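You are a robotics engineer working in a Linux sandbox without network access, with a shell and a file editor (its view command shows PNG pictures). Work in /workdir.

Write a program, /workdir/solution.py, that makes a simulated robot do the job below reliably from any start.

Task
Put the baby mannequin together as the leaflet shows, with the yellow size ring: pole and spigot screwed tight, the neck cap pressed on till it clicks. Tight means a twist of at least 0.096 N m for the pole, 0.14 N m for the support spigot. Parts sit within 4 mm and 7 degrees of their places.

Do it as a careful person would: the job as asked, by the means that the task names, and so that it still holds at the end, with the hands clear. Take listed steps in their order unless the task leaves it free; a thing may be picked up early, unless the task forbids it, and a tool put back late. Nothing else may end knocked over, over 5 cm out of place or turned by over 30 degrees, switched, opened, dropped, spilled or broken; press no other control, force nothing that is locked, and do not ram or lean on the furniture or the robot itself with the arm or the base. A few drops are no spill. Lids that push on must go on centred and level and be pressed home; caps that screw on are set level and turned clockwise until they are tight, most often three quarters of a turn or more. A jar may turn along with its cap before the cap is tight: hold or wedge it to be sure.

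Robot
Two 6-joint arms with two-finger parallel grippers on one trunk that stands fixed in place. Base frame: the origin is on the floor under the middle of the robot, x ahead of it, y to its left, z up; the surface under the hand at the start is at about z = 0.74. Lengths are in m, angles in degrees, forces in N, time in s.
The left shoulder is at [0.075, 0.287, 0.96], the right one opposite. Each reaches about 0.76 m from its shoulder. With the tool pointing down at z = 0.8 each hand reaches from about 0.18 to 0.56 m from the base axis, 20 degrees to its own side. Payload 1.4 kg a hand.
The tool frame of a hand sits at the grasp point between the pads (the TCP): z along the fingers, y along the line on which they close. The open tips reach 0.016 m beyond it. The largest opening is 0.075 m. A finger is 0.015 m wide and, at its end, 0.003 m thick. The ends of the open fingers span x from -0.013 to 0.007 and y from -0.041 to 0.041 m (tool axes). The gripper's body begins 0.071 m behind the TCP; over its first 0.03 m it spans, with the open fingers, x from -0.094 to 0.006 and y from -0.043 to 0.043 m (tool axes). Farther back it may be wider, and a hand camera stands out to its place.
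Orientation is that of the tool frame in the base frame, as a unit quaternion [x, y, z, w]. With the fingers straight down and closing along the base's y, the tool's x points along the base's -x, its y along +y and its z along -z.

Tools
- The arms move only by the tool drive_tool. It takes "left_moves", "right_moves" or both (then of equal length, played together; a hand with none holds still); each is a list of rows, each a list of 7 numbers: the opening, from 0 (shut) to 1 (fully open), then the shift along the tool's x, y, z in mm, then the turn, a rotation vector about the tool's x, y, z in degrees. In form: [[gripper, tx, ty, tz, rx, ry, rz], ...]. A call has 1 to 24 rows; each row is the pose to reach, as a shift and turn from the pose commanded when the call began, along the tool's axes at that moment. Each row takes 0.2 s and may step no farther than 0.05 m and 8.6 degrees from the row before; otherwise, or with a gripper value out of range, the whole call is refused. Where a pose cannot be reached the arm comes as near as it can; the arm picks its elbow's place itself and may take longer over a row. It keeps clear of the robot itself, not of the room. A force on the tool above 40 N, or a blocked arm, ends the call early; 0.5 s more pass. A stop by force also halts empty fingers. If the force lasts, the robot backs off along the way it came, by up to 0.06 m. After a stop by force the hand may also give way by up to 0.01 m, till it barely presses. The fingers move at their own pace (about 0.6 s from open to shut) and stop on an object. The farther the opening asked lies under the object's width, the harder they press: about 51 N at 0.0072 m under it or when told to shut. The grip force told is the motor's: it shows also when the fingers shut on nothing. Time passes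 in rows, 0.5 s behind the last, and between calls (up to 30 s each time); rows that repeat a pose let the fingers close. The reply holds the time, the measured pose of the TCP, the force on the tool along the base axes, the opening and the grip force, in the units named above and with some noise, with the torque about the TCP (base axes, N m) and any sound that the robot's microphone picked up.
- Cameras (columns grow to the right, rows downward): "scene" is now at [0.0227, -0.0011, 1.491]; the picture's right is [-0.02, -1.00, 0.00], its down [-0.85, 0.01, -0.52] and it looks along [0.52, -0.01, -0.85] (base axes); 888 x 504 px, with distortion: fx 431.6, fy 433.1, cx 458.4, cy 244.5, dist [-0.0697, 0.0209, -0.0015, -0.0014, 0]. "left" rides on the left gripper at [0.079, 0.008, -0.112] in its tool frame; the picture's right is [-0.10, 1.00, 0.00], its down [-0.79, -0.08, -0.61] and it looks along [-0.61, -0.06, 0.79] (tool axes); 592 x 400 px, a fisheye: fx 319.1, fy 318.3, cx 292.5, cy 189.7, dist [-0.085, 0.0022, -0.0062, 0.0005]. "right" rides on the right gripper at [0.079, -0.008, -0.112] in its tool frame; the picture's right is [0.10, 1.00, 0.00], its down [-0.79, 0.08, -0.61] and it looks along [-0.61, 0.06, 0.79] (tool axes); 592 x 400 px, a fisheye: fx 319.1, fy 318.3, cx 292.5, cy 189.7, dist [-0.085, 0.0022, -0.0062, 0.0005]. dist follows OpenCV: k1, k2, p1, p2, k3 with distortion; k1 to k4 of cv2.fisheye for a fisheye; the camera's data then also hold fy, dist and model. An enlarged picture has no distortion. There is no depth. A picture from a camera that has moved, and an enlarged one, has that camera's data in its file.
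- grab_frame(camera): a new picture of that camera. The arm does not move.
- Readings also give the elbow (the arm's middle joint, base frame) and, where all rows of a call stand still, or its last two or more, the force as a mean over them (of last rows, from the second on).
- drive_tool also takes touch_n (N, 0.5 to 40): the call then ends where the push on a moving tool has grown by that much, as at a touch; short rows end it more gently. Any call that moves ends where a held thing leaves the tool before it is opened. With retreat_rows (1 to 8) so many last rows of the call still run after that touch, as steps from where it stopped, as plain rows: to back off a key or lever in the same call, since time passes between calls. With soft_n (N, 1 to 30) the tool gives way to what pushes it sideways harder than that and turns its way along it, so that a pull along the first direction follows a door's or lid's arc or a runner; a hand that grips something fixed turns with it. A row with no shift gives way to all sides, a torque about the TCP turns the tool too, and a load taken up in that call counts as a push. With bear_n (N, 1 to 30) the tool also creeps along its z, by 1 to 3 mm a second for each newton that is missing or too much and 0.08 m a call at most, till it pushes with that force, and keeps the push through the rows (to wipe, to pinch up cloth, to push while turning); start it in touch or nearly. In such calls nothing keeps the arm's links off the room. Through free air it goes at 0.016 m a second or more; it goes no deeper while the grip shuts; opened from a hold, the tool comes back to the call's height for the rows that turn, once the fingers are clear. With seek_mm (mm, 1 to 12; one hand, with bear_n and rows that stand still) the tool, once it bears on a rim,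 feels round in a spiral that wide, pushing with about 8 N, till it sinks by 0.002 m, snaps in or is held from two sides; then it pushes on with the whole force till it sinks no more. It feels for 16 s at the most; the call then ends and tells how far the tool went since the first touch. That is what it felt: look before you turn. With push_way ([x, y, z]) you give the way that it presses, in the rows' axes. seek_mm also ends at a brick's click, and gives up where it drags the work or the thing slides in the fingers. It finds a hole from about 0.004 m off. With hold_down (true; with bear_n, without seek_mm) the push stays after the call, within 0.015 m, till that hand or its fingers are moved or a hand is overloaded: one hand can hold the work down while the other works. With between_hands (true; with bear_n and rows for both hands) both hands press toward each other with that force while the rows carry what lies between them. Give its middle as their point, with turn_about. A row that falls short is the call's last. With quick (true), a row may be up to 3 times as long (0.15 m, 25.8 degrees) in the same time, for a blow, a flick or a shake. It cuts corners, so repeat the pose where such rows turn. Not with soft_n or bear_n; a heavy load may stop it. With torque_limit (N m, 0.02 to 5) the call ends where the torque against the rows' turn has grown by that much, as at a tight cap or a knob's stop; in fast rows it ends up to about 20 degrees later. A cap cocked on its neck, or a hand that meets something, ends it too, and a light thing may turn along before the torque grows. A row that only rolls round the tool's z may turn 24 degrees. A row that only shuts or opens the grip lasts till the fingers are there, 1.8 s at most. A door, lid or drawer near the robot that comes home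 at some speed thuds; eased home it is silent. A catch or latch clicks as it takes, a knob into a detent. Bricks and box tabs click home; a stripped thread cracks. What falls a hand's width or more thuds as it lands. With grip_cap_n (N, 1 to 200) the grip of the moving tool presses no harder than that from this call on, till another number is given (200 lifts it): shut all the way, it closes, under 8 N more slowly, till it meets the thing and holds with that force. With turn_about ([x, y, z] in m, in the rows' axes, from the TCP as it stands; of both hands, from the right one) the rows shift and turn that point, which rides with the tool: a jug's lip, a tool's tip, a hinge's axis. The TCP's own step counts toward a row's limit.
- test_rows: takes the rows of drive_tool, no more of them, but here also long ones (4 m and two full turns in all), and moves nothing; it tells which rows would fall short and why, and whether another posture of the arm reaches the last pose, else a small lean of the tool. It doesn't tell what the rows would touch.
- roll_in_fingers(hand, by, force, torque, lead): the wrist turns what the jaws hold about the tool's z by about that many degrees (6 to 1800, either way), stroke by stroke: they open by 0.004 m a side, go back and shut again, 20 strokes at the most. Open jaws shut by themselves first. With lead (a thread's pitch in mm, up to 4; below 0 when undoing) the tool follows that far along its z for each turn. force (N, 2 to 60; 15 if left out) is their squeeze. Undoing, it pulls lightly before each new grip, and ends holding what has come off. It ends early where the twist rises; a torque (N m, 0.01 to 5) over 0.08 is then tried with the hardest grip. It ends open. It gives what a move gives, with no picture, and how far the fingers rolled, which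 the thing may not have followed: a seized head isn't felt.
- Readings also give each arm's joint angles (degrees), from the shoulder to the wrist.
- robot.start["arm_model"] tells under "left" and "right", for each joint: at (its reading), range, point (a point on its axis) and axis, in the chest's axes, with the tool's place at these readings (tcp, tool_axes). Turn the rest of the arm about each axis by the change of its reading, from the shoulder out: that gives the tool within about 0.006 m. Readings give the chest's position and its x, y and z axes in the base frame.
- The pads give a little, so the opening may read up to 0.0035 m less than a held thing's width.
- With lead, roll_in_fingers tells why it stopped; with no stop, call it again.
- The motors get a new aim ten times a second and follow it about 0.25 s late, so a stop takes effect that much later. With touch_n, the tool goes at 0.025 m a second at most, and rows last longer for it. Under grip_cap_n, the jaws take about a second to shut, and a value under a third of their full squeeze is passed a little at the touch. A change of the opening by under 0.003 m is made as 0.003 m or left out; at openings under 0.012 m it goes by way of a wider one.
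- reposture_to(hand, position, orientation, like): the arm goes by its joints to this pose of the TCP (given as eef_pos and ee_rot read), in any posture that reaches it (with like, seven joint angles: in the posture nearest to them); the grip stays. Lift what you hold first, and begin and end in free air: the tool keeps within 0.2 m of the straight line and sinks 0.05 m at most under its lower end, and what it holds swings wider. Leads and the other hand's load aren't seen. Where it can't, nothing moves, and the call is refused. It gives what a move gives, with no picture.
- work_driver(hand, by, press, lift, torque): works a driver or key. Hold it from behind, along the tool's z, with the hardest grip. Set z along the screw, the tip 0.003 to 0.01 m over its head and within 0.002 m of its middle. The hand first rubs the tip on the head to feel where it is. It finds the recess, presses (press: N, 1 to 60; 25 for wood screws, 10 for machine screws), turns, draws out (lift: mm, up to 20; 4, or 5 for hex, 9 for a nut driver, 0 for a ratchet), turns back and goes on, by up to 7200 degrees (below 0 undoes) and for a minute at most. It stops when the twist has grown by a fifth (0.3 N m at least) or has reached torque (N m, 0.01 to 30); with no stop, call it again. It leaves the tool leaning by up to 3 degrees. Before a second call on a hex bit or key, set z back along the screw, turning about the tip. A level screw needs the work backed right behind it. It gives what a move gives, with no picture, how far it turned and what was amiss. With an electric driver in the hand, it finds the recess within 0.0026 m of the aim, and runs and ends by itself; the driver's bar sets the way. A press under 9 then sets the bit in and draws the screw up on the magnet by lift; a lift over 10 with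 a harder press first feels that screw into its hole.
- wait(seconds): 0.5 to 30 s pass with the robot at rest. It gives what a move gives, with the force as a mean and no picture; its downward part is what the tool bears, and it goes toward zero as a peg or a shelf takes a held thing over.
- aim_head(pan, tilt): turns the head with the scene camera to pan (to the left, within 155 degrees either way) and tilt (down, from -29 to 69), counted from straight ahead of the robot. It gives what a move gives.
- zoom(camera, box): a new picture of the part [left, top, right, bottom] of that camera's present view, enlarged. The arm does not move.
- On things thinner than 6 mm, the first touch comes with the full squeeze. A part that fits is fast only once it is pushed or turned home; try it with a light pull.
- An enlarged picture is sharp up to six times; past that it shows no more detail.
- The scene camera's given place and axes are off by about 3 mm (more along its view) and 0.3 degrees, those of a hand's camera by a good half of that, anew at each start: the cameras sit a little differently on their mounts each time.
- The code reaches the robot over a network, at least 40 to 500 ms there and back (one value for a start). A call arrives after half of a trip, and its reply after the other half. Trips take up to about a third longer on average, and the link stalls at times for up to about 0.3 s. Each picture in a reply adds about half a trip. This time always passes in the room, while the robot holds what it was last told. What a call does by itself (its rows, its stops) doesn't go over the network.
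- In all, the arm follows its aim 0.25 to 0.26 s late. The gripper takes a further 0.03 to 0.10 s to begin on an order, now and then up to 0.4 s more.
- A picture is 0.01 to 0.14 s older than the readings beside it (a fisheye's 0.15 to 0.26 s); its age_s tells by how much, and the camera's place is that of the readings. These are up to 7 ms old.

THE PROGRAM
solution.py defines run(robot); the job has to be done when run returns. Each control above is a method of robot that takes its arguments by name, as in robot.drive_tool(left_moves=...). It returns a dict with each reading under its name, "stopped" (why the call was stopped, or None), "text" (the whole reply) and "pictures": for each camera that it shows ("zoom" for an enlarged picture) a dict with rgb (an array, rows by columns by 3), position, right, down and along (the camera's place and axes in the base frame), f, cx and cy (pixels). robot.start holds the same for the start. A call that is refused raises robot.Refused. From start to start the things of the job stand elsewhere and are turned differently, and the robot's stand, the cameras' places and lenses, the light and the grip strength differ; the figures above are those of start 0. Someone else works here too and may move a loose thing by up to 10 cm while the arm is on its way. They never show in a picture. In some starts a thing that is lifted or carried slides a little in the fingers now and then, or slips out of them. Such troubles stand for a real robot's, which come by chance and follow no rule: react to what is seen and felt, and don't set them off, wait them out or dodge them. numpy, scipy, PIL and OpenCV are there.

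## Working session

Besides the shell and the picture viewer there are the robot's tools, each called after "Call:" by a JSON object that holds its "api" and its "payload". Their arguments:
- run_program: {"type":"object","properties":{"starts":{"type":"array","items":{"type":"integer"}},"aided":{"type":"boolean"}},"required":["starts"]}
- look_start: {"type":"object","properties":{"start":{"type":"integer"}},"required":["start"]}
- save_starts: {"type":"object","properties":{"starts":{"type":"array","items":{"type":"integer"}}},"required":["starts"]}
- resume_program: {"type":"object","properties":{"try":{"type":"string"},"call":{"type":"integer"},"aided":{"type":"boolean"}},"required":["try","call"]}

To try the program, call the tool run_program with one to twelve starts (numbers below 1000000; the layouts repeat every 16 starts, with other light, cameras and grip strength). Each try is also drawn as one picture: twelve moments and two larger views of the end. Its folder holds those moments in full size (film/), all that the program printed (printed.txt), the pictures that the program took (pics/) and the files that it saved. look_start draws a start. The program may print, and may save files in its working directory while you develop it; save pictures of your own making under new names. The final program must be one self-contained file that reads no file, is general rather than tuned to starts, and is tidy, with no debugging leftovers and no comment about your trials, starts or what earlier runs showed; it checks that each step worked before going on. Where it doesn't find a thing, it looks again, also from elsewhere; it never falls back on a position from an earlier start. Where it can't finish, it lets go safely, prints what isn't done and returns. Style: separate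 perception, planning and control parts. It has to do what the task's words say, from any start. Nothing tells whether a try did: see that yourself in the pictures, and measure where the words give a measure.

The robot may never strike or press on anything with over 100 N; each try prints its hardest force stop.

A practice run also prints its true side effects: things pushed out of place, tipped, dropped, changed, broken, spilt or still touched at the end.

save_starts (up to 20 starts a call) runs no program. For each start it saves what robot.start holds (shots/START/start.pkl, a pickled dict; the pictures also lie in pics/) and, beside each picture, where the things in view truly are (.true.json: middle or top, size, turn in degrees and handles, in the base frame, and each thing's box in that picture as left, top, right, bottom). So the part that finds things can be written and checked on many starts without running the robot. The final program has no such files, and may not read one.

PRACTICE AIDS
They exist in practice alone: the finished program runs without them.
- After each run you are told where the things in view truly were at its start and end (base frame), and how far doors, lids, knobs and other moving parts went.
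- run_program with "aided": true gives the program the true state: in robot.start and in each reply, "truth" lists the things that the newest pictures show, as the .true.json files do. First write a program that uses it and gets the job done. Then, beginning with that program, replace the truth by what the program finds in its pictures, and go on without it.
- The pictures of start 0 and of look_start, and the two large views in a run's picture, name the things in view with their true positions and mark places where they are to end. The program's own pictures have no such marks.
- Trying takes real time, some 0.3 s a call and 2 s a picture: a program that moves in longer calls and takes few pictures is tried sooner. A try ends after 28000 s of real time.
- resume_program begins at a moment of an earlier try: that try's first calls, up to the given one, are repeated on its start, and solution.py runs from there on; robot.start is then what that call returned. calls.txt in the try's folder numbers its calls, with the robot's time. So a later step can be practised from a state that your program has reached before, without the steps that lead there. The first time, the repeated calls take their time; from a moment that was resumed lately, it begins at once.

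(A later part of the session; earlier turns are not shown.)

```bash
cd /workdir && cat src/50_room.py src/52_grasps.py
```

```text
# ======================================================================================
# Planning: clearance and paths
# ======================================================================================

AROUND = unit([way for way in itertools.product((-1, 0, 1), repeat=3) if any(way)])


class Room:
    """What one arm has to keep clear of: the table, the things, the other arm and the stand."""
    FAR = 0.04
    STAND = np.array([0.16, 0.92])

    def __init__(self, hand, table, bodies, other=None):
        self.hand, self.table, self.other = hand, table, other
        self.heights = table.unknown_heights()
        points = [apply(b.world(), cloud(b.shape)) for b in bodies] + [np.zeros((1, 3))]
        self.tree = cKDTree(np.concatenate(points), balanced_tree=False)

    def gaps(self, actual, on_tool):
        """For each posture, the least gap to the table, and that to anything else."""
        centres, radii = self.hand.balls(actual, on_tool)
        x, y, z = np.moveaxis(centres, -1, 0)
        gaps = np.full(x.shape, self.FAR)
        for chosen in (radii < 0.015, radii >= 0.015):
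            reach = self.FAR + radii[chosen].max()
            gaps[..., chosen] = self.tree.query(centres[..., chosen, :], distance_upper_bound=reach)[0]
        gaps = np.minimum(gaps, z - self.heights[self.table.index(centres)])
        stand = np.minimum(np.maximum(x - self.STAND[0], z - self.STAND[1]), np.hypot(x, y) - 0.12)
        stand[..., :len(LINK_BALLS[1])] = np.inf
        gaps = np.minimum(gaps, stand)
        if self.other is not None:
            near = (np.abs(centres - self.other[:, :3].mean(0)) < np.ptp(self.other[:, :3], axis=0) + 0.1).all(-1)
            gaps[near] = np.minimum(gaps[near], (cdist(centres[near], self.other[:, :3]) - self.other[:, 3]).min(1))
        return (z - radii).min(-1) - TABLE_Z, np.minimum((gaps - radii).min(-1), self.FAR)

    def gap(self, actual, on_tool):
        return np.minimum(*self.gaps(actual, on_tool))

    def way_out(self, move, opening):
        """The straight move, as like this one as may be, on which the tool keeps clear of things."""
        hand = self.hand
        ways = unit(np.concatenate([[unit(move)]] + [unit(move) + share * AROUND for share in (0.35, 0.9, 2.5)]))
        moves = np.concatenate([ways * norm(move) * share for share in (1, 0.5)])
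        actual = hand.rough(poses(np.eye(3), moves[:, None] * np.linspace(0, 1, 8)[1:, None]) @ hand.tool.T)
        usable = hand.margin(actual).min(1) > min(hand.margin(hand.actual()) - 0.5 * DEG, 0)
        if not usable.any():
            return np.zeros(3)
        moves, gaps = moves[usable], self.gap(actual[usable], hand.cargo(opening)) / MM
        worth = gaps.min(1).clip(None, 2) + gaps.clip(None, 8).mean(1) / 3 + 5 * moves @ move / (move @ move)
        return moves[worth.argmax()]


class Route:
    """Finds an arm's way to a true posture, by two trees that grow toward each other.

    The gap to be kept narrows toward both ends. A load stays over the table, a bulky one upright.
    """
    LEVERS = np.array([0.5, 0.5, 0.45, 0.25, 0.2, 0.15])
    STRIDE = 0.1

    def __init__(self, room, goal, opening):
        self.room, self.hand, self.random = room, room.hand, np.random.default_rng(0)
        self.ends, self.on_tool = np.array([self.hand.actual(), goal]), self.hand.cargo(opening)
        self.end_gaps = room.gap(self.ends, self.on_tool) - 1.5 * MM
        self.bulky = self.hand.load is not None and self.hand.load.shape.radius > 0.085
        self.wanted = self.steepness = None

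    def find(self):
        """True postures along the way, the closer together the nearer they are to things."""
        for self.wanted, self.steepness, effort in ((0.02, 0.3, 400), (0.012, 0.25, 700), (0.006, 0.15, 1500),
                                                    (0.004, 0.03, 1500)):
            path = self.ends if self.passable(*self.ends) else self.search(effort)
            if path is not None:
                return np.concatenate([self.paced(a, b) for a, b in itertools.pairwise(self.shorten(path))])
        raise Trouble("found no free way for the arm")

    def length(self, a, b):
        return norm((a - b) * self.LEVERS)

    def between(self, a, b):
        return np.linspace(a, b, int(self.length(a, b) / (0.4 * self.wanted + 0.004)) + 2)

    def tools(self, actual):
        return self.hand.base() @ self.hand.linkage.forward(actual)

    def free(self, way):
        travel, load = self.length(way[:, None], self.ends), self.hand.load
        need = np.maximum(self.end_gaps + 7 * self.wanted * travel,
                          np.minimum(self.end_gaps + self.steepness * travel, 2 * MM))
        free = self.room.gap(way, self.on_tool) >= np.minimum(need.min(1), self.wanted)
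        if load is not None:
            T, table = self.tools(np.r_[way, self.ends]) @ load.T, self.room.table
            inside, rise = table.inside[table.index(T[:, :3, 3])], T[:, 2, 2]
            free &= inside[:-2] > min(*inside[-2:], 0.05) - 0.01
            free &= (rise[:-2] > min(*rise[-2:], np.cos(12 * DEG)) - 0.01) | (not self.bulky)
        return free

    def passable(self, a, b):
        way = self.between(a, b)[:0:-1]
        return all(self.free(way[k::4]).all() for k in range(min(4, len(way))))

    def exits(self, end):
        """Postures straight up from an end, or back along its tool, or both; one list for each way."""
        T = self.tools(end)
        ways = unit([UP, -T[:3, 2], UP - T[:3, 2], UP - T[:3, 2] * (2, 2, 0)])
        return self.hand.rough(poses(np.eye(3), ways[:, None] * np.array([0.02, 0.04, 0.08, 0.14])[:, None]) @ T)

    def stations(self, count):
        """Postures scattered about the way, near its ends, and anywhere before the robot."""
        random, (A, B), size = self.random, self.tools(self.ends), 12 * count
        t = random.uniform(-0.3, 1.3, size).clip(0, 1)[:, None]
        near = random.choice([0.25, 0.6, 1.0, 1.5], size)[:, None]
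        R = A[:3, :3] @ Rotation.from_rotvec(t * rotvec(A[:3, :3].T @ B[:3, :3])).as_matrix()
        turns = random.normal(0, 0.45, (size, 3)) * near * (not self.bulky, not self.bulky, 1)
        p = A[:3, 3] + t * (B - A)[:3, 3] + near * random.uniform((-0.2, -0.15, -0.08), (0.1, 0.15, 0.3), (size, 3))
        actual = self.hand.rough(poses(Rotation.from_rotvec(turns).as_matrix() @ R, p))
        if not self.bulky:
            actual[::8] = random.uniform((-70, -40, 30, -80, 20, -110), (90, 70, 150, 85, 160, 110),
                                         actual[::8].shape) * DEG
        return actual[self.hand.margin(actual) > 3 * DEG][:count]

    def grow(self, tree, target):
        """Adds to a tree one stride toward the target, if there is room for it."""
        nodes, parents = tree
        lengths = self.length(np.array(nodes), target)
        i = lengths.argmin()
        way = self.between(nodes[i], nodes[i] + (target - nodes[i]) * min(self.STRIDE / (lengths[i] + 1e-9), 1))[1:]
        count = np.r_[self.free(way), False].argmin()
        if count >= min(len(way), 2):
            nodes.append(way[count - 1])
            parents.append(i)
        return count == len(way)

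    def search(self, effort):
        trees = [([end], [0]) for end in self.ends]
        for (nodes, parents), end in zip(trees, self.ends):
            for line in self.exits(end):
                last = 0
                for q in itertools.takewhile(lambda q: self.hand.margin(q) > 2 * DEG, line):
                    if not self.passable(nodes[last], q):
                        break
                    nodes.append(q)
                    parents.append(last)
                    last = len(nodes) - 1
        for k, station in enumerate(self.stations(effort)):
            one, other = trees[k % 2], trees[1 - k % 2]
            size = len(one[0])
            self.grow(one, station)
            while len(one[0]) > size and self.grow(other, one[0][-1]):
                if self.length(other[0][-1], one[0][-1]) < 1e-6:
                    return self.branch(*trees[0])[::-1] + self.branch(*trees[1])[1:]
        return None

    @staticmethod
    def branch(nodes, parents):
        path = [len(nodes) - 1]
        while path[-1]:
            path.append(parents[path[-1]])
        return [nodes[i] for i in path]

    def shorten(self, path):
        for _ in range(2 if len(path) > 2 else 0):
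            marks = [path[0]] + [q for a, b in itertools.pairwise(path) for q in np.linspace(a, b, 4)[1:]]
            path, i = [marks[0]], 0
            while i < len(marks) - 1:
                i = next((k for k in range(len(marks) - 1, i + 1, -1) if self.passable(marks[i], marks[k])), i + 1)
                path.append(marks[i])
            path = path[::-1]
        return path

    def paced(self, a, b):
        way = self.between(a, b)
        gaps = minimum_filter1d(self.room.gap(way, self.on_tool), 5)
        rows = np.cumsum(self.length(way[1], way[0]) / (gaps.clip(2 * MM) + 8 * MM))
        shares = np.interp(np.linspace(rows[0], rows[-1], int(rows[-1] - rows[0]) + 2), rows, np.linspace(0, 1, len(way)))
        return a + shares[1:, None] * (b - a)

# ======================================================================================
# Planning: how the parts can lie and be held
# ======================================================================================

def spins(count):
    return poses(rotations(UP, np.arange(count) * 2 * np.pi / count), np.zeros(3))


CORNER = np.array([FINGER[-1, 2], 0, FINGER[-1, 0]]) * MM


class Grasps:
    """Tool poses in a part's frame, each with its width and cost, and the part's symmetry."""
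    SPARE = 10 * MM
    BACKS = np.array([0, 0.015, 0.045])

    def __init__(self, name, symmetry, rows):
        tree = cKDTree(cloud(SHAPES[name]))

        def fits(T, width, _):
            tool = tool_balls(width + self.SPARE)
            centres = apply(T, tool[:, :3] - self.BACKS[:, None, None] * UP)
            return (tree.query(centres, distance_upper_bound=0.04)[0] - tool[:, 3]).min() > MM

        self.T, self.width, self.cost = (np.array(column) for column in zip(*[r for r in rows if fits(*r)]))
        self.opening = np.minimum(self.width + self.SPARE, OPEN)
        self.spins = spins(symmetry)

    def including(self, T, width):
        """The same with one more grasp at the end."""
        more = copy.copy(self)
        more.T, more.width, more.cost = np.r_[self.T, [T]], np.r_[self.width, width], np.r_[self.cost, 0]
        more.opening = np.minimum(more.width + self.SPARE, OPEN)
        return more


def grasp(azimuth, tilt, point, beyond, width, cost, sideways=False, at=np.eye(4)):
    """The fingers lean so about a point of the part, and end so far below it or beside it (mm)."""
    R = leaning(azimuth * DEG, tilt * DEG)
    way = (np.sign(tilt) * heading(azimuth * DEG) if sideways else -UP) @ R
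    depth = ((FINGER[-3:, 1:3] * way[0] + FINGER[-3:, :1] * way[2]).max() + way[0] - beyond) / way[2]
    T = at @ pose(R, np.array(point) * MM) @ shift((MM, 0, -np.clip(depth, 3, 14) * MM))
    return T, width * MM, cost


def round_grasps(width, height, beyond, tilts, azimuths=(0,)):
    return [grasp(azimuth, tilt, (0, 0, height), beyond, width, (tilt / 60) ** 2)
            for azimuth in azimuths for tilt in tilts]


def far_grasps(width, height, shorts, tilts=(41, 44, 47, 50, 53)):
    """For a part at arm's length: the fingers' lower corners at this height, and so far short of its middle."""
    return [(pose(leaning(0, tilt * DEG), np.array([-short, 0, height]) * MM) @ shift(-CORNER), width * MM,
             (tilt / 60) ** 2 + 1 + max(short + 2, 0) / 4) for tilt in tilts for short in shorts]


def side_grasps(width, height, sizes, cost=0.0):
    return [grasp(0, tilt, (0, 0, height), beyond, width, ((size - 45) / 60) ** 2 + cost + shallow, True)
            for size in sizes for tilt in (size, -size) for beyond, shallow in ((width / 2 - 2, 0), (4, 1))]


def rod_grasps(width, length, butt):
    """From the top or the side near the top end; else by the butt, or between the two ends."""
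    across = [pose(rot(EX * way * np.pi / 2), UP * length / 2 * MM) for way in (1, -1)]
    return (round_grasps(width, 38, 12, (0, 15, 30))
            + side_grasps(width, 36, (45, 52, 60, 70, 80, 90, 100, 110, 120, 135))
            + side_grasps(butt, 12, (45, 60, 90, 120, 135), 1.0)
            + [(T @ shift((MM, 0, -depth * MM)), length * MM, 2.0 + depth / 20) for T in across for depth in (10, 12.5)])


def tenon_grasps(z):
    return [grasp(azimuth, tilt, (0, 0, z + 13), 9.5, width, (tilt / 70) ** 2)
            for azimuth, width in ((0, 28), (90, 50)) for tilt in range(-60, 61, 5)]


def limb_grasps():
    rows = []
    for z, cost in ((10, 1), (-10, 0), (-40, 0), (-70, 0), (-92, 1)):
        x, a, b = (np.interp(z, LIMB[:, 3], column) for column in LIMB[:, :3].T)
        at = pose(rot(EY * -15 * DEG), (x * MM, 0, z * MM))
        rows += [grasp(roll, tilt, (0, 0, 0), beyond, 2 * np.hypot(a * np.sin(roll * DEG), b * np.cos(roll * DEG)),
                       ((size - 90) / 70) ** 2 + cost + shallow, True, at)
                 for roll in range(0, 360, 15) for size in range(36, 145, 18) for tilt in (size, -size)
                 for beyond, shallow in ((9, 0), (4, 1.5))]
    return rows


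GRASPS = {name: Grasps(name, symmetry, rows) for name, symmetry, rows in (
    ("foot", 24, round_grasps(23.6, 19, 7, range(-30, 46, 15))),
    ("cover", 24, round_grasps(54, 7, 5.5, (-45, -30, -15, 0, 15, 30, 38)) + far_grasps(54, 2, (-2, 4, 9))),
    ("yellow", 24, round_grasps(34, 11, 7.5, (-45, -30, -15, 0, 15, 30, 38, 45)) + far_grasps(34, 6, (-2, 3, 7))),
    ("pole", 24, rod_grasps(18, 66, 18)),
    ("spigot", 24, rod_grasps(20, 54, 26.8)),
    ("hip", 2, tenon_grasps(110.3)),
    ("waist", 2, tenon_grasps(70.3)),
    ("chest", 2, round_grasps(29.8, 127, 9, range(-60, 66, 5), range(0, 180, 15))),
    ("arm", 1, limb_grasps()),
    ("neck", 24, round_grasps(54, 22, 11, range(-60, 66, 5)) + far_grasps(54, 22, (-2, 4, 9), range(44, 60, 3))),
    ("cap", 24, round_grasps(24, 21, 8.5, range(-60, 66, 5)) + far_grasps(24, 16, (0, 4), range(44, 60, 3))))}
```

```bash
cd /workdir && cat src/55_plans.py
```

```text
# ======================================================================================
# Planning: which hand takes a part, how, and by which stops and hand-overs
# ======================================================================================

class Site:
    """A place of a part, and what it costs each hand to hold the part there by each grasp."""

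    def __init__(self, rooms, grasps, T, rise=0.04, extra=0.0):
        self.rooms, self.grasps, self.T, self.rise = rooms, grasps, T, rise
        lies = len(grasps.spins) > 2 and abs(T[2, 2]) < 0.9
        self.spins = turn(UP * np.arctan2(T[2, 1], T[2, 0]) * lies) @ grasps.spins
        self.tools = T @ self.spins @ grasps.T[:, None]
        self.costs = np.full((2, *self.tools.shape[:2]), np.inf)
        self.checked = np.zeros(self.costs.shape[:2], bool)
        up = self.tools[..., 2, :]
        fingers = up[..., :3] @ FINGER_BALLS[:, :3].T - FINGER_BALLS[:, 3] - up[..., 1:2] * FINGER_BALLS[:, 1]
        fingers -= np.abs(up[..., 1:2]) * (grasps.opening[:, None, None] / 2 + FINGER_BALLS[:, 1])
        palm = (up[..., :3] @ PALM_BALLS[:, :3].T - PALM_BALLS[:, 3]).min(-1) + up[..., 3] - TABLE_Z
        clear = (fingers.min(-1) + up[..., 3] > TABLE_Z + 0.5 * MM) & (palm > 3 * MM)
        for costs, room in zip(self.costs, rooms):
            margin = room.hand.margin(room.hand.rough(self.stations(self.tools[clear]))).min(-1)
            strain = 4 * np.exp(-margin / (6 * DEG)) + 6 * np.exp(-margin / (1.5 * DEG)) + 4 * np.exp(-palm[clear] / (6 * MM))
            costs[clear] = np.where(margin > 2 * DEG, strain, np.inf)
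        self.costs += (grasps.cost / 2 + extra)[:, None]

    def stations(self, tools):
        """The poses that a hand passes here: at the grasp, backed off, and raised."""
        backed = [tools @ shift(UP * -back) for back in Grasps.BACKS]
        return np.stack(backed + [shift(UP * self.rise) @ tools], -3)

    def check(self, h, g):
        """Adds the cost of coming near other things."""
        usable, room = np.isfinite(self.costs[h, g]), self.rooms[h]
        actual = room.hand.rough(self.stations(self.tools[g, usable]))
        gaps = room.gaps(actual, tool_balls(self.grasps.opening[g]))[1].min(-1)
        self.costs[h, g, usable] += np.where(gaps > 1.5 * MM, 4 * np.exp(-gaps.clip(0) / (4 * MM)), np.inf)
        self.checked[h, g] = True

    def least(self):
        """The cost of the best way to hold the part here."""
        while True:
            h, g, _ = np.unravel_index(self.costs.argmin(), self.costs.shape)
            if self.checked[h, g] or np.isinf(self.costs.min()):
                return self.costs.min()
            self.check(h, g)

    def shun(self, h, T, cost):
        """Makes the tool poses near this one dearer."""
        near = norm(self.tools[..., :3, 3] - T[:3, 3]) < 0.02
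        self.costs[h] += np.where(near & ((self.tools[..., :3, :3] * T[:3, :3]).sum((-1, -2)) > 2.9), cost, 0)

    def only(self, h):
        """The part is in this hand already, by the last of the grasps."""
        self.costs[:], self.checked[:] = np.inf, True
        self.costs[h, -1, 0], self.spins = 0, [np.eye(4)]

    def spin(self, h, g):
        return self.spins[self.costs[h, g].argmin()]


class Hold:
    """A hand and its grasp: the tool's pose in the part's frame."""

    def __init__(self, hand, T, width):
        self.hand, self.T, self.width = hand, T, width


class Plan:
    """The holds by which a part gets to the goal: one of the poses asked for, or else a stop on the table."""

    def __init__(self, cost=np.inf, holds=(), goal=None, final=False):
        self.cost, self.holds, self.goal, self.final = cost, holds, goal, final


class Nudge:
    """The best pose from which shut fingers, their tips at a given point, shove a part by so much."""
    WAY = np.linspace(0, 1, 6)
    ANGLES = np.mgrid[-60:61:15, 10:71:7.5, -110:111:22].reshape(3, -1) * DEG
    TIP = UP * 0.015

    def __init__(self, room, body, move, tip):
        self.hand, self.worth = hand, _ = room.hand, -np.inf
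        self.on_top = norm((tip - body.middle())[:2]) < MM
        self.move = move + unit(move) * 6 * MM
        tools = poses(leaning(*self.ANGLES[:2]) @ rotations(UP, self.ANGLES[2]), tip) @ shift(-self.TIP)
        stations = [tools @ shift(UP * -Grasps.BACKS[-1])] + [shift(self.move * t) @ tools for t in self.WAY]
        actual = hand.rough(np.stack(stations, 1))
        margin = hand.margin(actual).min(1)
        usable = np.flatnonzero(margin > 2 * DEG)
        if not self.on_top:
            own = Room(hand, room.table, [body]).gaps(actual[usable, :2], tool_balls(0))[1]
            usable = usable[(own.min(1) > 3 * MM) & (own[:, 1] < 9 * MM)]
        low, gaps = (a.min(1) for a in room.gaps(actual[usable], tool_balls(0)))
        worth = np.minimum(gaps / (6 * MM), margin[usable] / (5 * DEG)).clip(0, 3) - 2 * self.ANGLES[1, usable]
        worth[np.minimum(gaps, low + MM) < 3 * MM] = -np.inf
        if len(usable):
            self.worth, self.tool = worth.max() + self.on_top, tools[usable[worth.argmax()]]

    @staticmethod
    def tips(body, move):
        """Where the tips may begin: in a ring's hole, or behind the part."""
        points, way, middle = apply(body.world(), cloud(body.shape)), unit(move), body.middle()
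        if body.name in RINGS:
            return [np.r_[middle[:2], points[:, 2].max() - 2 * MM]]
        behind = ((middle - points) @ way)[np.abs((points - middle) @ np.cross(UP, way)) < 8 * MM].max()
        return [middle - way * (behind + more * MM) - UP * 3 * MM for more in (9, 16, 26)]


def tools_gap(A, B, opening):
    """The gap between two tools at these poses, the second also on its way there."""
    tool = tool_balls(opening)
    first, second = apply(A, tool[:, :3]), apply(B, tool[:, :3] - Grasps.BACKS[:, None, None] * UP)
    return (norm(first[:, None, None] - second) - tool[:, 3, None, None] - tool[:, 3]).min()


class Planner:
    STOP_COST, HARD = 3.5, 5.0

    def __init__(self, cell):
        self.cell = cell
        self.tried = []
        random = np.random.default_rng(0)
        self.in_air = poses(Rotation.random(12000, random).as_matrix(),
                            random.uniform((0.33, -0.4, 0.86), (0.55, 0.4, 1.15), (12000, 3)))

    def room(self, hand, without=(), extra=(), alone=False):
        """The obstacles for a hand; alone leaves out the other arm."""
        other = self.cell.other(hand)
        bodies = [b for b in self.cell.things if hand.tool not in b.chain() and b not in without] + list(extra)
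        centres, radii = other.balls(other.actual(), tool_balls(other.width))
        return Room(hand, self.cell.table, bodies, None if alone else np.c_[centres, radii])

    def rooms(self, without=(), extra=()):
        return [self.room(hand, without, extra, True) for hand in self.cell.hands]

    def site(self, rooms, grasps, T, *more):
        site = Site(rooms, grasps, T, *more)
        for hand, tool in self.tried:
            site.shun(self.cell.hands.index(hand), tool, 1.5)
        return site

    def free_places(self, body, count=6, away=None):
        """Poses in which a part can rest on the table, near both hands and with room round it."""
        table, foot = self.cell.table, self.cell.named("foot")[0]
        spare = table.spare([b for b in self.cell.things if b is not body and not self.cell.holder_of(b)])
        spots = np.mgrid[0.34:0.64:0.01, -0.5:0.5:0.01, 0:1].reshape(3, -1).T
        plain = body.name not in LYING + tuple(SYMMETRY)
        rests = (spins(1 if plain else 12)[:, None] @ np.array(RESTS[body.name][::2])).reshape(-1, 4, 4)
        rims = [apply(T, cloud(body.shape, body.shape.radius / 3)) for T in rests]
        room = np.array([spare[table.index(spots[:, None] + rim)].min(1) for rim in rims])
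        worth = room.max(0).clip(0, 0.06) + room.mean(0).clip(0, 0.06) - 0.25 * norm(spots - (0.43, 0, 0))
        worth[(room.max(0) < 0.012) | (table.inside[table.index(spots)] < 0.05)] = -np.inf
        worth -= 0.03 * (norm((spots - foot.middle())[:, :2]) < 0.13 + body.shape.radius)
        if away is not None:
            worth[norm((spots - away)[:, :2]) < 0.12 + body.shape.radius] = -np.inf
        places = []
        for _ in range(count):
            i = worth.argmax()
            if np.isfinite(worth[i]):
                places += list(shift(spots[i] + MM * UP) @ rests[room[:, i] > max(0.01, 0.5 * room[:, i].max())])
                worth[norm(spots - spots[i]) < 0.09] = -np.inf
        return places

    def landing_place(self, hand):
        """A pose on the table where a hand can leave its load: at rest, or else as it hangs."""
        body, table, room = hand.load, self.cell.table, self.room(hand)
        plan = self.plan(body, self.free_places(body), stops=False)
        if len(plan.holds) == 1:
            return plan.goal
        spots = np.mgrid[0.33:0.64:0.01, -0.55:0.55:0.01, 0:1].reshape(3, -1).T
        spare = table.spare([b for b in self.cell.things if b is not body])[table.index(spots)]
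        lowest = min(body.lowest(), (apply(hand.tool.T, tool_balls(OPEN)[:, :3])[:, 2] - tool_balls(OPEN)[:, 3]).min())
        moves = poses(np.eye(3), spots - body.middle() * (1, 1, 0) + UP * (TABLE_Z - lowest))
        actual = hand.rough(moves @ hand.tool.T)
        usable = np.flatnonzero(hand.margin(actual) > 3 * DEG)
        if not len(usable):
            raise Trouble(f"found no place for the {body.name}")
        worth = np.minimum(spare[usable] - body.shape.radius, room.gaps(actual[usable], tool_balls(OPEN))[1])
        return moves[usable[worth.argmax()]] @ body.world()

    def foot_place(self, foot):
        """A pose of the foot where the hands can work much better on it than now, if there is one."""
        table, here = self.cell.table, foot.world()[:3, 3]
        spots = here + np.mgrid[-0.2:0.1:0.005, -0.2:0.2:0.005, 0:1].reshape(3, -1).T
        spare = table.spare([b for b in self.cell.things if b is not foot])[table.index(spots)] - foot.shape.radius
        near, far = np.sort([norm((spots - hand.base()[:3, 3])[:, :2]) for hand in self.cell.hands], 0)
        worth = spare.clip(0, 0.03) - 2 * (near - 0.43).clip(0) - 0.4 * (far - 0.45).clip(0) - 0.04 * norm(spots - here)
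        best = np.where(spare > 0.007, worth, -np.inf).argmax()
        if spare[best] > 0.007 and worth[best] > worth[norm(spots - here).argmin()] + 0.02:
            return shift(spots[best] - here + MM * UP) @ foot.world()
        return None

    def plan(self, body, goals, rise=0.04, stops=True):
        """The cheapest way to bring a part to one of the goal poses, as far as its first stop."""
        rooms, grasps, hand = self.rooms([body]), GRASPS[body.name], self.cell.holder_of(body)
        if hand:
            grasps = grasps.including(inv(body.T), hand.width + 2 * MM)
        source = self.site(rooms, grasps, body.world())
        if hand:
            source.only(self.cell.hands.index(hand))
        if np.isinf(source.least()) or not len(goals):
            return Plan()
        limb = body.name == "arm"
        unsteady = grasps.cost / 2 + (grasps.cost / 2) ** 3 + np.abs(grasps.T[:, 2, 3] + 0.01) / 0.025 * limb
        ends = [self.site(rooms, grasps, T, rise, unsteady * stops) for T in goals]
        plan = self.chain(source, [], ends, limb and stops)
        if stops and plan.cost > self.STOP_COST + (7 if limb else 1.5):
            places = self.free_places(body, 2 if limb else 6)
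            plan = self.chain(source, [self.site(rooms, grasps, T) for T in places], ends, limb)
        return plan

    def chain(self, source, stops, ends, may_pass):
        """Searches a graph of sites and holds; clearance is checked only where the best chain passes."""
        sites, grasps, hands = [source, *stops, *ends], source.grasps, self.cell.hands
        reached = np.array([np.isfinite(site.costs).any(-1) for site in sites])
        h, g = np.nonzero(reached[0] | reached[-len(ends):].any(0))
        n, held = len(sites), grasps.T[g]
        graph = np.full((n + len(g), n + len(g)), np.inf)
        if may_pass:
            facing = held[:, :3, 2] @ held[:, :3, 2].T
            fit = (cdist(held[:, :3, 3], held[:, :3, 3]) > 0.045) & (facing < 0.1) & (h[:, None] != h)
            graph[n:, n:] = np.where(fit, self.STOP_COST + facing + grasps.cost[g, None] + grasps.cost[g], np.inf)

        def enter(s):
            costs = sites[s].costs[h, g].min(-1) + 1e-3
            graph[n:, s] = costs + self.STOP_COST * (s <= len(stops))
            graph[s, n:] = costs if s <= len(stops) else np.inf

        def sound(s, node):
            way = h[node - n], g[node - n]
            if sites[s].checked[way]:
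                return True
            sites[s].check(*way)
            enter(s)
            return False

        def passable(a, b):
            first, second = (Hold(hands[h[k - n]], held[k - n], 0) for k in (a, b))
            if tools_gap(first.T, second.T, OPEN) > 0.012 and self.meeting(first, second, source.rooms) is not None:
                return True
            alike = [(np.abs(held - hold.T).max((1, 2)) < 0.05) & (h == h[k - n]) for hold, k in ((first, a), (second, b))]
            graph[n:, n:][np.ix_(*alike)] += 0.5
            graph[a, b] = np.inf
            return False

        for s in range(n):
            enter(s)
        for _ in range(1500):
            totals, before = dijkstra(graph, indices=0, return_predecessors=True)
            path = [n - len(ends) + totals[n - len(ends):n].argmin()]
            if not np.isfinite(totals[path[0]]):
                break
            while path[0]:
                path.insert(0, before[path[0]])
            steps = list(zip(path, path[1:]))
            if (all([sound(*sorted(step)) for step in steps if min(step) < n])
                    and all(passable(*step) for step in steps if min(step) >= n)):
                ways = [(h[k - n], g[k - n]) for k in itertools.takewhile(lambda k: k >= n, path[1:])]
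                site, spin = sites[path[len(ways) + 1]], source.spin(*ways[0])
                holds = [Hold(hands[i], spin @ grasps.T[k], grasps.width[k]) for i, k in ways]
                return Plan(totals[path[-1]], holds, site.T @ site.spin(*ways[-1]) @ inv(spin), site in ends)
        return Plan()

    def meeting(self, first, second, rooms):
        """A pose of a part in free air where it can pass from one hold to the other, if there is one."""
        tools = [(hold.hand, hold.T @ shift(UP * -back)) for back in (0, 0.06) for hold in (first, second)]
        places, margins = self.in_air, np.full(len(self.in_air), np.inf)
        for hand, T in tools:
            margins = np.minimum(margins, hand.margin(hand.rough(places @ T)))
            places, margins = places[margins > 5 * DEG], margins[margins > 5 * DEG]
        if not len(places):
            return None
        postures = [(hand, hand.rough(places @ T)) for hand, T in tools]
        gaps = np.min([rooms[self.cell.hands.index(hand)].gap(q, PALM_BALLS) for hand, q in postures], 0)
        (a, r), (b, s) = (hand.balls(q, PALM_BALLS) for hand, q in postures[:2])
        gaps = np.minimum(gaps, (norm(a[:, :, None] - b[:, None]) - r[:, None] - s).min((1, 2)))
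        body = np.min([room.tree.query(places[:, :3, 3])[0] for room in rooms], 0) - 0.11
        worth = np.min([gaps / 0.04, body / 0.02, margins / (20 * DEG)], 0)
        best = (worth - (places[:, 2, 3] - TABLE_Z)).argmax()
        return places[best] if worth[best] > 0.35 else None

    def effort(self, body, rooms, T=None):
        """What it costs to take a part where it lies, or in another pose."""
        return self.site(rooms, GRASPS[body.name], body.world() if T is None else T).least()

    def later_rooms(self, body):
        """The obstacles as they will be when it is this part's turn."""
        ghosts, hosts = [], {b.name: b for b in self.cell.things if b.parent or b.name == "foot"}
        earlier = [name for name in ORDER[:ORDER.index(body.name)] if name not in hosts and name != "arm"]
        for name in earlier:
            hosts[name] = Body(name, SHAPES[name], seats(name, hosts[JOINTS[name].host])[0])
            ghosts.append(hosts[name])
        return self.rooms([body] + [b for b in self.cell.things if b.name in earlier], ghosts)

    def hindrance(self, body):
        """A loose part that has to be moved before this one can be taken, if there is one."""
        near = [b for b in self.cell.things if b.name in JOINTS and b.parent is None and b is not body
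                and norm(b.middle() - body.middle()) < 0.2 + b.shape.radius]
        near.sort(key=lambda b: norm(b.middle() - body.middle()))
        eye = body.middle() + 3 * UP
        owners = first_hit(eye, unit(apply(body.world(), sample_of(body.shape)[0]) - eye), [body] + near)[2]
        covered = np.bincount(owners[owners > 0] - 1, minlength=len(near)) / len(owners)
        if covered.max(initial=0) > 0.12:
            return near[covered.argmax()]
        now = self.effort(body, self.rooms([body]))
        tests = [lambda group: self.effort(body, self.rooms([body, *group])) < now - 2] * bool(now > self.HARD)
        if np.isinf(now) and not (tests[0](near) or self.nudge(body)):
            tests.append(lambda group: self.nudge(body, group))
        for helps in tests:
            if near and helps(near):
                groups = [[b] for b in near] + list(itertools.combinations(near, 2)) + [near]
                return next(group[0] for group in groups if helps(group))
        return None

    def nudge(self, body, without=()):
        """For a part that no hand can take: how shut fingers can shove it to where one can."""
        table, rooms, T = self.cell.table, self.rooms([body, *without]), body.world()
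        spare = table.spare([b for b in self.cell.things if b not in (body, *without)])
        points = apply(T, sample_of(body.shape)[0])
        points = points[spare[table.index(points)] > 6 * MM]
        moves = [heading(a * DEG) * length for a in range(60, 301, 15) for length in (0.04, 0.07, 0.1)]
        moves = [m for m in moves if spare[table.index(points + m * Nudge.WAY[:, None, None])].min(initial=1) > 0]
        costs = np.array([self.effort(body, rooms, shift(m) @ T) + 15 * norm(m) for m in moves])
        for i in np.argsort(costs)[:np.isfinite(costs).sum()]:
            best = max((Nudge(room, body, moves[i], tip) for room in rooms for tip in Nudge.tips(body, moves[i])),
                       key=lambda nudge: nudge.worth)
            if np.isfinite(best.worth):
                return best
        return None

    def lift(self, body):
        """How far a part has to go straight up if it is on its host; else nothing."""
        joint = JOINTS.get(body.name)
        hosts = self.cell.mounted(joint.host) if joint else []
        gaps = [(body.world() - T)[:3, 3] for host in hosts for T in seats(body.name, host)]
        return max([joint.rise - gap[2] for gap in gaps if norm(gap[:2]) < 0.012 and gap[2] > -0.015] + [0])

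    def next_part(self, name):
        """The part of this name that goes on next, and the poses in which it is home."""
        cell, joint = self.cell, JOINTS[name]
        done = cell.mounted(name)
        bodies = [b for b in cell.named(name) if b not in done]
        goals = [T for T in seats(name, cell.mounted(joint.host)[0])
                 if all(norm((T - b.world())[:3, 3]) > 0.02 for b in done)]
        if not bodies:
            raise Trouble(f"the {name} is not to be seen")
        if len(goals) == 1 and len(bodies) == 1:
            return bodies[0], goals
        costs = np.array([[min(self.plan(b, [T], joint.rise).cost, 40) for T in goals] for b in bodies])
        others = costs[::-1, ::-1] if costs.shape == (2, 2) else 0
        note("  pairings", costs.tolist())
        i, k = np.unravel_index((1.1 * costs + others).argmin(), costs.shape)
        return bodies[i], [goals[k]]

    def vantage(self, spots, views):
        """The hand and posture from which a hand's camera sees these spots best, and from a new side."""
        random, offers = np.random.default_rng(len(views)), []
        spots, eyes = random.permutation(spots)[:150], np.array([view.eye() for view in views])
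        before = unit(spots[:, None] - eyes)
        shown = np.stack([view.shows(view.project(spots)) & self.in_sight(view.eye(), spots) for view in views], 1)
        for room in [self.room(hand) for hand in self.cell.hands]:
            azimuth, tilt, roll, *place = random.uniform((-1.5, -0.9, -2, 0.3, -0.7, 0.88),
                                                         (1.5, 0.9, 2, 0.75, 0.7, 1.15), (8000, 6)).T
            tools = poses(leaning(azimuth, tilt) @ rotations(UP, roll), np.transpose(place))
            tools = tools[room.hand.margin(room.hand.rough(tools)) > 6 * DEG]
            cameras, actual = tools @ room.hand.mount, room.hand.rough(tools)
            rays = spots - cameras[:, None, :3, 3]
            local = unit(rays) @ cameras[:, :3, :3]
            ahead = (local[..., 2] > 0.75) & (local[..., 1] > -0.45) & (local[..., 1] < 0.05)
            novelty = 1 - (np.einsum("csk,svk->csv", unit(rays), before) * shown).max(-1).clip(0.8, 1)
            worth = ahead * (novelty + 0.01) / np.maximum(norm(rays), 0.25) ** 2
            best = np.argsort(-worth.sum(1))[:150]
            for i in best[room.gap(actual[best], tool_balls(OPEN)) > 0.035][:60:2]:
                offers.append((worth[i] @ self.in_sight(cameras[i, :3, 3], spots), room.hand, actual[i]))
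        if not offers:
            raise Trouble("found no place to look from")
        return max(offers, key=lambda offer: offer[0])[1:]

    def in_sight(self, eye, spots):
        return first_hit(eye, unit(spots - eye), self.cell.things)[0] > norm(spots - eye)

    def opening(self, hold, body):
        """The opening that leaves the fingers the most room on both of their sides."""
        room, tool = self.room(hold.hand, [body], alone=True), body.world() @ hold.T
        actual = hold.hand.rough(np.array([tool @ shift(UP * -back) for back in Grasps.BACKS]))
        actual = np.where(np.isfinite(actual), actual, hold.hand.actual())

        def worth(opening):
            table, things = room.gaps(actual, tool_balls(opening))
            return min(table.min() + 5 * MM, things.min(), (opening - hold.width) / 2) + opening / 100

        return max(np.minimum(hold.width + np.array([10, 14, 18, 24]) * MM, OPEN), key=worth)

    def strokes(self, body, point):
        """The hand and the first and last azimuth of the widest turn about an upright axis."""
        best = (0, None, 0, 0)
        for room in self.rooms(body.chain()):
            hand, radial = room.hand, point - room.hand.base()[:3, 3]
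            azimuths = np.arctan2(radial[1], radial[0]) + np.arange(-120, 121, 5) * DEG
            actual = hand.rough(poses(leaning(azimuths, 0 * azimuths), point + UP * [[[0]], [[0.025]]]))
            margin = hand.margin(actual).min(0)
            usable = margin > 4 * DEG
            usable[usable] = room.gaps(actual[0, usable], tool_balls(0.042))[1] > 8 * MM
            for a, b in np.flatnonzero(np.diff(np.r_[0, usable, 0])).reshape(-1, 2):
                worth = (b - a) + np.median(margin[a:b]) / DEG / 4
                best = max(best, (worth, hand, azimuths[b - 1], azimuths[a]), key=lambda offer: offer[0])
        if best[2] - best[3] < 40 * DEG:
            raise Trouble(f"no hand can turn the {body.name}")
        return best[1:]
```

```bash
cd /workdir && cat dev/heldeval.py dev/harvest.py; ls dev dev/corpus | head -120; ls dev/corpus | wc -l; df -h . | tail -1
```

```text
import sys;sys.path.insert(0,'/workdir/dev')
from lib import *
import collections
def note(*a): pass
def evaluate(pat,strategy,show=2.0,names=None):
    S=collections.defaultdict(list);carry=None;t0=time.time()
    for s in corpus(pat):
        held=[i for i in s['sought'] if s['things'][i][3] in HANDS]
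        if not held: carry=None;continue
        name=s['things'][held[0]][0]
        if names and name not in names: continue
        c,views,sought,hands=snap_cell(s);b=c.things[held[0]];key=(s['run'],name,b.parent is c.hands[0].tool)
        if carry and carry[0]==key and not('look_at_load' in s['caller'] and 'put_down' not in s['caller']): b.T=carry[1].copy()
        T0=b.T.copy();sg=strategy(c,views,sought,hands,s['reach']);ok=sg.adopt();carry=(key,b.T.copy())
        e=[(x.middle()-t[0])/MM for x,t in zip(sought,s['truth'])];tilt=np.degrees(angle(b.world()[:3,2],UP))-s['truth'][0][2]
        if len(sought)==2:
            r=e[0]-e[1];S[name].append((np.hypot(*r[:2]),abs(r[2]),abs(tilt),not ok))
        else: r=np.array([0,0,e[0][2]])
        if not ok or np.hypot(*r[:2])>show or abs(r[2])>show+1 or abs(tilt)>3.5:
            print(s['run'][-2:],s['n'],name,s['caller'][:3][-1],'' if ok else 'DENIED',[round(float(sg.fit.support(b,v)[0]),2) for v in views],'moved',(apply(b.T,b.shape.centre)-apply(T0,b.shape.centre)).round(4)*1e3,round(norm(twist(inv(T0)@b.T)[3:])/DEG,1),'rel',r.round(1),'tilt',round(tilt,1),flush=True)
    for k,v in S.items(): v=np.array(v);print(k,len(v),'xy',np.percentile(v[:,0],[50,90,100]).round(1),'z',np.percentile(v[:,1],[50,90,100]).round(1),'tilt',np.percentile(v[:,2],[50,90,100]).round(1),'denied',int(v[:,3].sum()))
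    print('time',round(time.time()-t0))
if __name__=='__main__':
    if sys.argv[2]=='stay': st=lambda c,v,s,h,r: Sighting(c,v,s,h,r,0,1.5*MM)
    else: st=lambda c,v,s,h,r: c.sight(v,s,h,r)
    evaluate(sys.argv[1],st,names=sys.argv[3:])
# replays a run offline with its own code and saves a snapshot before each Cell.sight / align call
import sys,os,pickle,json,glob,re,numpy as np
from PIL import Image
run=sys.argv[1];D=f'/workdir/runs/{run}';os.makedirs(f'/tmp/h/{run}',exist_ok=True);os.chdir(f'/tmp/h/{run}')
G={};exec(compile(open(D+'/solution.py').read(),'sol','exec'),G);globals().update({k:v for k,v in G.items() if not k.startswith('__') and k not in('run','print')})
LOG={n:(k,a,r) for n,k,a,r in pickle.load(open(D+'/log.pkl','rb'))}
LOOK={}
for l in open(D+'/out.txt'):
    m=re.match(r'\s+@(\d+) look',l)
    if m: LOOK.setdefault(int(m.group(1)),[]).append(l)
class Diverged(Exception): pass
FILES=dict(zip([n for n in LOG if LOG[n][0] in('zoom','grab_frame')],sorted(glob.glob(D+'/pics/*.png'),key=lambda f:int(os.path.basename(f).split('_')[0]))[3:]))
def pic(n):
    f=FILES[n];p={k:(np.array(v) if isinstance(v,list) else v) for k,v in json.load(open(f[:-4]+'.json')).items()}
    p['rgb']=np.array(Image.open(f).convert('RGB'));p['file']=f;return f.split('_')[-1][:-4],p
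class Rep:
    Refused=KeyError;truth=None;time=0;t0=0;troubles=-99
    def __init__(s,n): s.n=n;s.start=pickle.load(open(D+'/start.pkl','rb'))
    def __getattr__(s,k):
        def f(**a):
            s.n+=1
            if s.n not in LOG or LOG[s.n][0]!=k: raise Diverged(s.n)
            r=dict(LOG[s.n][2])
            if k in('zoom','grab_frame'): r['pictures']=dict([pic(s.n)])
            return r
        return f
vi=View.__init__
def init(self,p,*a): vi(self,p,*a);self.file=p.get('file')
View.__init__=init
G['sheet']=lambda *a:None;G['draw']=lambda *a:None;SNAP=[];seen={}
def snapshot(c,views,sought,hands,reach):
    fr={id(h.tool):h.name for h in c.hands};fr.update({id(b):i for i,b in enumerate(c.things)});fr[id(c.head)]='head'
    return dict(run=run,n=c.robot.n,head=c.head.T.copy(),things=[(b.name,b.T.copy(),b.spread.copy(),fr.get(id(b.parent))) for b in c.things],
      hands=[({k:np.copy(getattr(h,k)) for k in('errors','covariance','lash','mount','q','width')},fr.get(id(h.load))) for h in c.hands],
      views=[(v.file,v.T.copy(),fr.get(id(v.parent))) for v in views],sought=[fr[id(b)] for b in sought],with_hands=[h.name for h in hands],reach=reach,caller=[sys._getframe(k).f_code.co_name for k in(2,3,4,5)])
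def report(cell,views,sought,hands,sg,scale):
    if hands or sg.denied or scale:
        k=seen[cell.robot.n]=seen.get(cell.robot.n,-1)+1;ls=LOOK.get(cell.robot.n,[])
        if k<len(ls) and SNAP and SNAP[-1]['n']==cell.robot.n and 'truth' not in SNAP[-1]:
            m=re.findall(r'<(\w+) \[[^\]]*\] y(\S+) t(\d+) err \[([^\]]*)\]',ls[k])
            same=f'all {sg.fit.support()[0]:.2f}' in ls[k]
            if len(m)==len(sought) and same: SNAP[-1]['truth']=[(b.middle()-np.array(x[3].split(),float)*1e-3,float(x[1]),float(x[2])) for b,x in zip(sought,m)]
G['report']=report
s0=Cell.sight
def sight(c,views,sought,hands,reach):
    if hands: SNAP.append(snapshot(c,views,sought,hands,reach))
    return s0(c,views,sought,hands,reach)
Cell.sight=sight
for f in sorted(glob.glob(D+'/state_*.pkl')):
    if 'trouble' in f: continue
    d=pickle.load(open(f,'rb'));r=Rep(d['n']);job=Assembly(r);restore(job,d);name=f.split('_')[-1][:-4];seen[r.n]=99
    for h in job.cell.hands: h.squeeze=0
    try: job.do(name[:-1],int(name[-1]))
    except Trouble:
        try: job.recover()
        except Diverged as e: print(run,name,'diverged in recover',e)
    except Diverged as e: print(run,name,'diverged',d['n'],e)
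print(run,len(SNAP),sum('truth' in s for s in SNAP))
pickle.dump([s for s in SNAP if 'truth' in s],open(f'/workdir/dev/corpus/{run}.pkl','wb'))
dev:
aim.py
arms010.pkl
build.sh
cams009.pkl
chain.py
corpus
dry.py
errfit.py
harness.py
harvest.py
heldeval.py
kin0.py
known
lib.py
lint.py
loc010.pkl
lying010.pkl
mkknown.py
mont.py
oor.py
params.json
params_bak.json
relerr.py
rt.py
sagstat.py
shapefit.py
show.sh
showlog.py
sub.py
top.py
track.py
weights.py
world010.py

dev/corpus:
033_start64.pkl
033_start68.pkl
033_start69.pkl
033_start71.pkl
033_start73.pkl
033_start74.pkl
033_start75.pkl
033_start76.pkl
033_start77.pkl
033_start79.pkl
10
/dev/vda        252G  7.9G   74G  10% /
```

```bash
cd /workdir && export OMP_NUM_THREADS=1 OPENBLAS_NUM_THREADS=1; cat dev/oor.py dev/aim.py; python dev/oor.py 033 | cut -c1-330 | head -70
```

```text
import pickle,numpy as np,glob,re,sys
np.set_printoptions(precision=1,suppress=True,linewidth=200)
for d in sorted(glob.glob(f'/workdir/runs/{sys.argv[1]}_start*')):
    L=pickle.load(open(d+'/log.pkl','rb'));prev={}
    for i,(n,k,a,r) in enumerate(L):
        if k in('drive_tool','reposture_to'):
            h=a.get('hand') or ('left' if 'left_moves' in a else 'right')
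            s=' | '.join(l for l in r['text'].split('\n') if not any(l.startswith(k) for k in("stops so far","left_","right_",'chest','head','time','truth','left joints','right joints')))
            if s.strip() and 'click' not in s and 'snap' not in s or k=='reposture_to':
                print(d[-2:],n,k[:5],h[0],len(a.get(h+'_moves',[])),np.delete(prev[h+'_joint angles'],2),np.delete(r[h+'_joint angles'],2),'w',r[h+'_width'],s[:190].replace('hand out of reach, approached as far as the arm can','OOR'))
            prev=r
        elif 'left_joint angles' in r: prev=r
import sys;sys.path.insert(0,'/workdir/dev')
from lib import *
np.set_printoptions(precision=1,suppress=True,linewidth=200)
run,name,a,b=sys.argv[1],sys.argv[2],int(sys.argv[3]),int(sys.argv[4])
st=pickle.load(open(f'/workdir/runs/{run}/start.pkl','rb'));h=Hand(name,st);A=h.told(h.q)
for n,k,ar,r in pickle.load(open(f'/workdir/runs/{run}/log.pkl','rb')):
    if name+'_moves' in ar or ar.get('hand')==name:
        h.read(r)
        if k=='reposture_to': A=pose(Rotation.from_quat(ar['orientation']).as_matrix(),ar['position'])
        else:
            row=np.array(ar[name+'_moves'][-1]);A=A@untwist(np.r_[row[1:4]*MM,row[4:]*DEG])
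        if r['stopped']: A=h.told(h.q)
        qa=h.linkage.inverse(inv(h.shoulder)@A)
        if a<=n<=b: print(n,len(ar.get(name+'_moves',[])),'q',h.q/DEG,'q-aim',(h.q-qa)/DEG,'mm',(h.told(h.q)-A)[:3,3]/MM,'F',h.force,'w',round(h.width*1e3,1),r['stopped'] or '','OOR'*('out of reach' in r['text']))
68 103 drive l 9 [22.4 73.1 45.8 26.4 84.4 -3. ] [22.3 68.6 43.4 31.9 84.3 -3. ] w 0.0116 stopped in row 9 (left hand): the held thing left the tool; the commanded pose is now the measured one
68 748 drive l 24 [-7.3 42.6 74.2 37.6 87.8  0.6] [-1.6 29.4 71.1 51.7 87.1 -0.1] w 0.0 heard: thud | stopped in row 7 (left hand): the held thing left the tool; the commanded pose is now the measured one
68 782 drive l 24 [ -3.9  26.4 111.6  -3.7  86.7  -0.1] [ -3.1  18.1 108.1   5.1  84.6  -1.8] w 0.0 stopped in row 4 (left hand): the held thing left the tool; the commanded pose is now the measured one
73 69 drive l 1 [ 26.2  46.   92.6  45.9  97.6 -88. ] [ 26.3  46.1  92.6  45.9  97.5 -88. ] w 0.0496 left OOR: row 1 (row 1: the arm can't take that pose from this posture; short by 0.0 m and 4.0 degrees)
73 83 drive l 3 [18.3 88.5 19.9 34.5 89.   3.9] [18.3 87.7 16.7 33.3 88.8  4.1] w 0.0745 left OOR: row 1 (row 1: the arm is stretched; short by 0.029 m and 4.0 degrees)
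73 86 drive l 2 [18.  87.5 18.8 33.7 88.9  2.8] [18.1 86.  19.4 33.9 89.1  2.4] w 0.0745 left OOR: row 2 (row 2: the arm is stretched; short by 0.011 m and 2.0 degrees)
74 67 drive l 1 [24.4 45.2 91.7 46.6 90.7 80.1] [24.5 45.3 91.8 46.5 90.9 80.1] w 0.0496 left OOR: row 1 (row 1: the arm can't take that pose from this posture; short by 0.0 m and 3.0 degrees)
74 81 drive l 4 [12.7 76.3 29.5 48.2 91.2 -6.6] [12.9 83.2 16.1 57.6 91.5 -5.7] w 0.0745 left OOR: row 4 (row 4: the arm is stretched; short by 0.011 m and 1.0 degrees)
74 82 drive l 4 [12.9 83.2 16.1 57.6 91.5 -5.7] [12.5 84.5 17.  58.2 90.7 -5.7] w 0.0745 left OOR: row 4 (row 4: the arm can't take that pose from this posture; short by 0.025 m and 3.0 degrees)
74 169 drive l 24 [ 31.   28.9 109.3  38.3  90.1  12.1] [14.9 80.7 17.2 83.7 87.3 -4. ] w 0.0489 left OOR: row 22 (row 22: the arm can't take that pose from this posture; short by 0.009 m and 0.0 degrees)
74 184 drive l 23 [-58.7   4.   90.4  85.6  96.    4.2] [-52.6   7.3  85.6  86.2  99.4   7. ] w 0.0748 left OOR: row 1 (row 1: joint 4 at its end (1 is at the shoulder); short by 0.01 m and 2.0 degrees)
74 185 repos l 0 [-52.6   7.3  85.6  86.2  99.4   7. ] [-52.7   7.2  85.6  86.2  99.9   7.4] w 0.0748 
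77 589 drive l 24 [-19.7  43.7  66.   40.2 126.8  46.5] [-1.4 17.1 52.9 65.7 97.7 10.7] w 0.0 heard: thud | stopped in row 16 (left hand): the held thing left the tool; the commanded pose is now the measured one
79 540 drive l 8 [  2.6  20.4 109.5  23.7  89.4   1.5] [  2.5  16.5 103.3  31.3  89.5   1.6] w 0.0 stopped in row 6 (left hand): the held thing left the tool; the commanded pose is now the measured one
79 572 drive l 8 [  2.4  11.6 133.2 -11.   88.6   0.6] [  2.4   5.  127.6  -2.8  88.6   0.6] w 0.0 stopped in row 7 (left hand): the held thing left the tool; the commanded pose is now the measured one
79 1171 drive r 10 [47.9  7.3 76.6 33.3 91.7  3.4] [47.8  8.3 75.4 33.4 91.8  3.6] w 0.0222 stopped in row 10 (right hand): the arm was blocked; the commanded pose is now the measured one
79 1172 drive r 11 [47.8  8.3 75.4 33.4 91.8  3.6] [47.9  8.7 75.4 33.1 91.8  3.6] w 0.0222 stopped in row 11 (right hand): the arm was blocked; the commanded pose is now the measured one
79 1173 drive r 12 [47.9  8.7 75.4 33.1 91.8  3.6] [47.9  9.1 75.6 32.2 91.8  3.6] w 0.0222 stopped in row 12 (right hand): the arm was blocked; the commanded pose is now the measured one
79 1174 drive r 14 [47.9  9.1 75.6 32.2 91.8  3.6] [48.   9.9 75.6 31.3 91.8  3.6] w 0.0222 stopped in row 14 (right hand): the arm was blocked; the commanded pose is now the measured one
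79 1175 drive r 16 [48.   9.9 75.6 31.3 91.8  3.6] [48.  10.6 75.6 29.9 92.   3.6] w 0.0222 stopped in row 16 (right hand): the arm was blocked; the commanded pose is now the measured one
79 1176 drive r 18 [48.  10.6 75.6 29.9 92.   3.6] [48.  10.9 75.5 30.2 92.   3.5] w 0.0222 stopped in row 16 (right hand): the arm was blocked; the commanded pose is now the measured one
```

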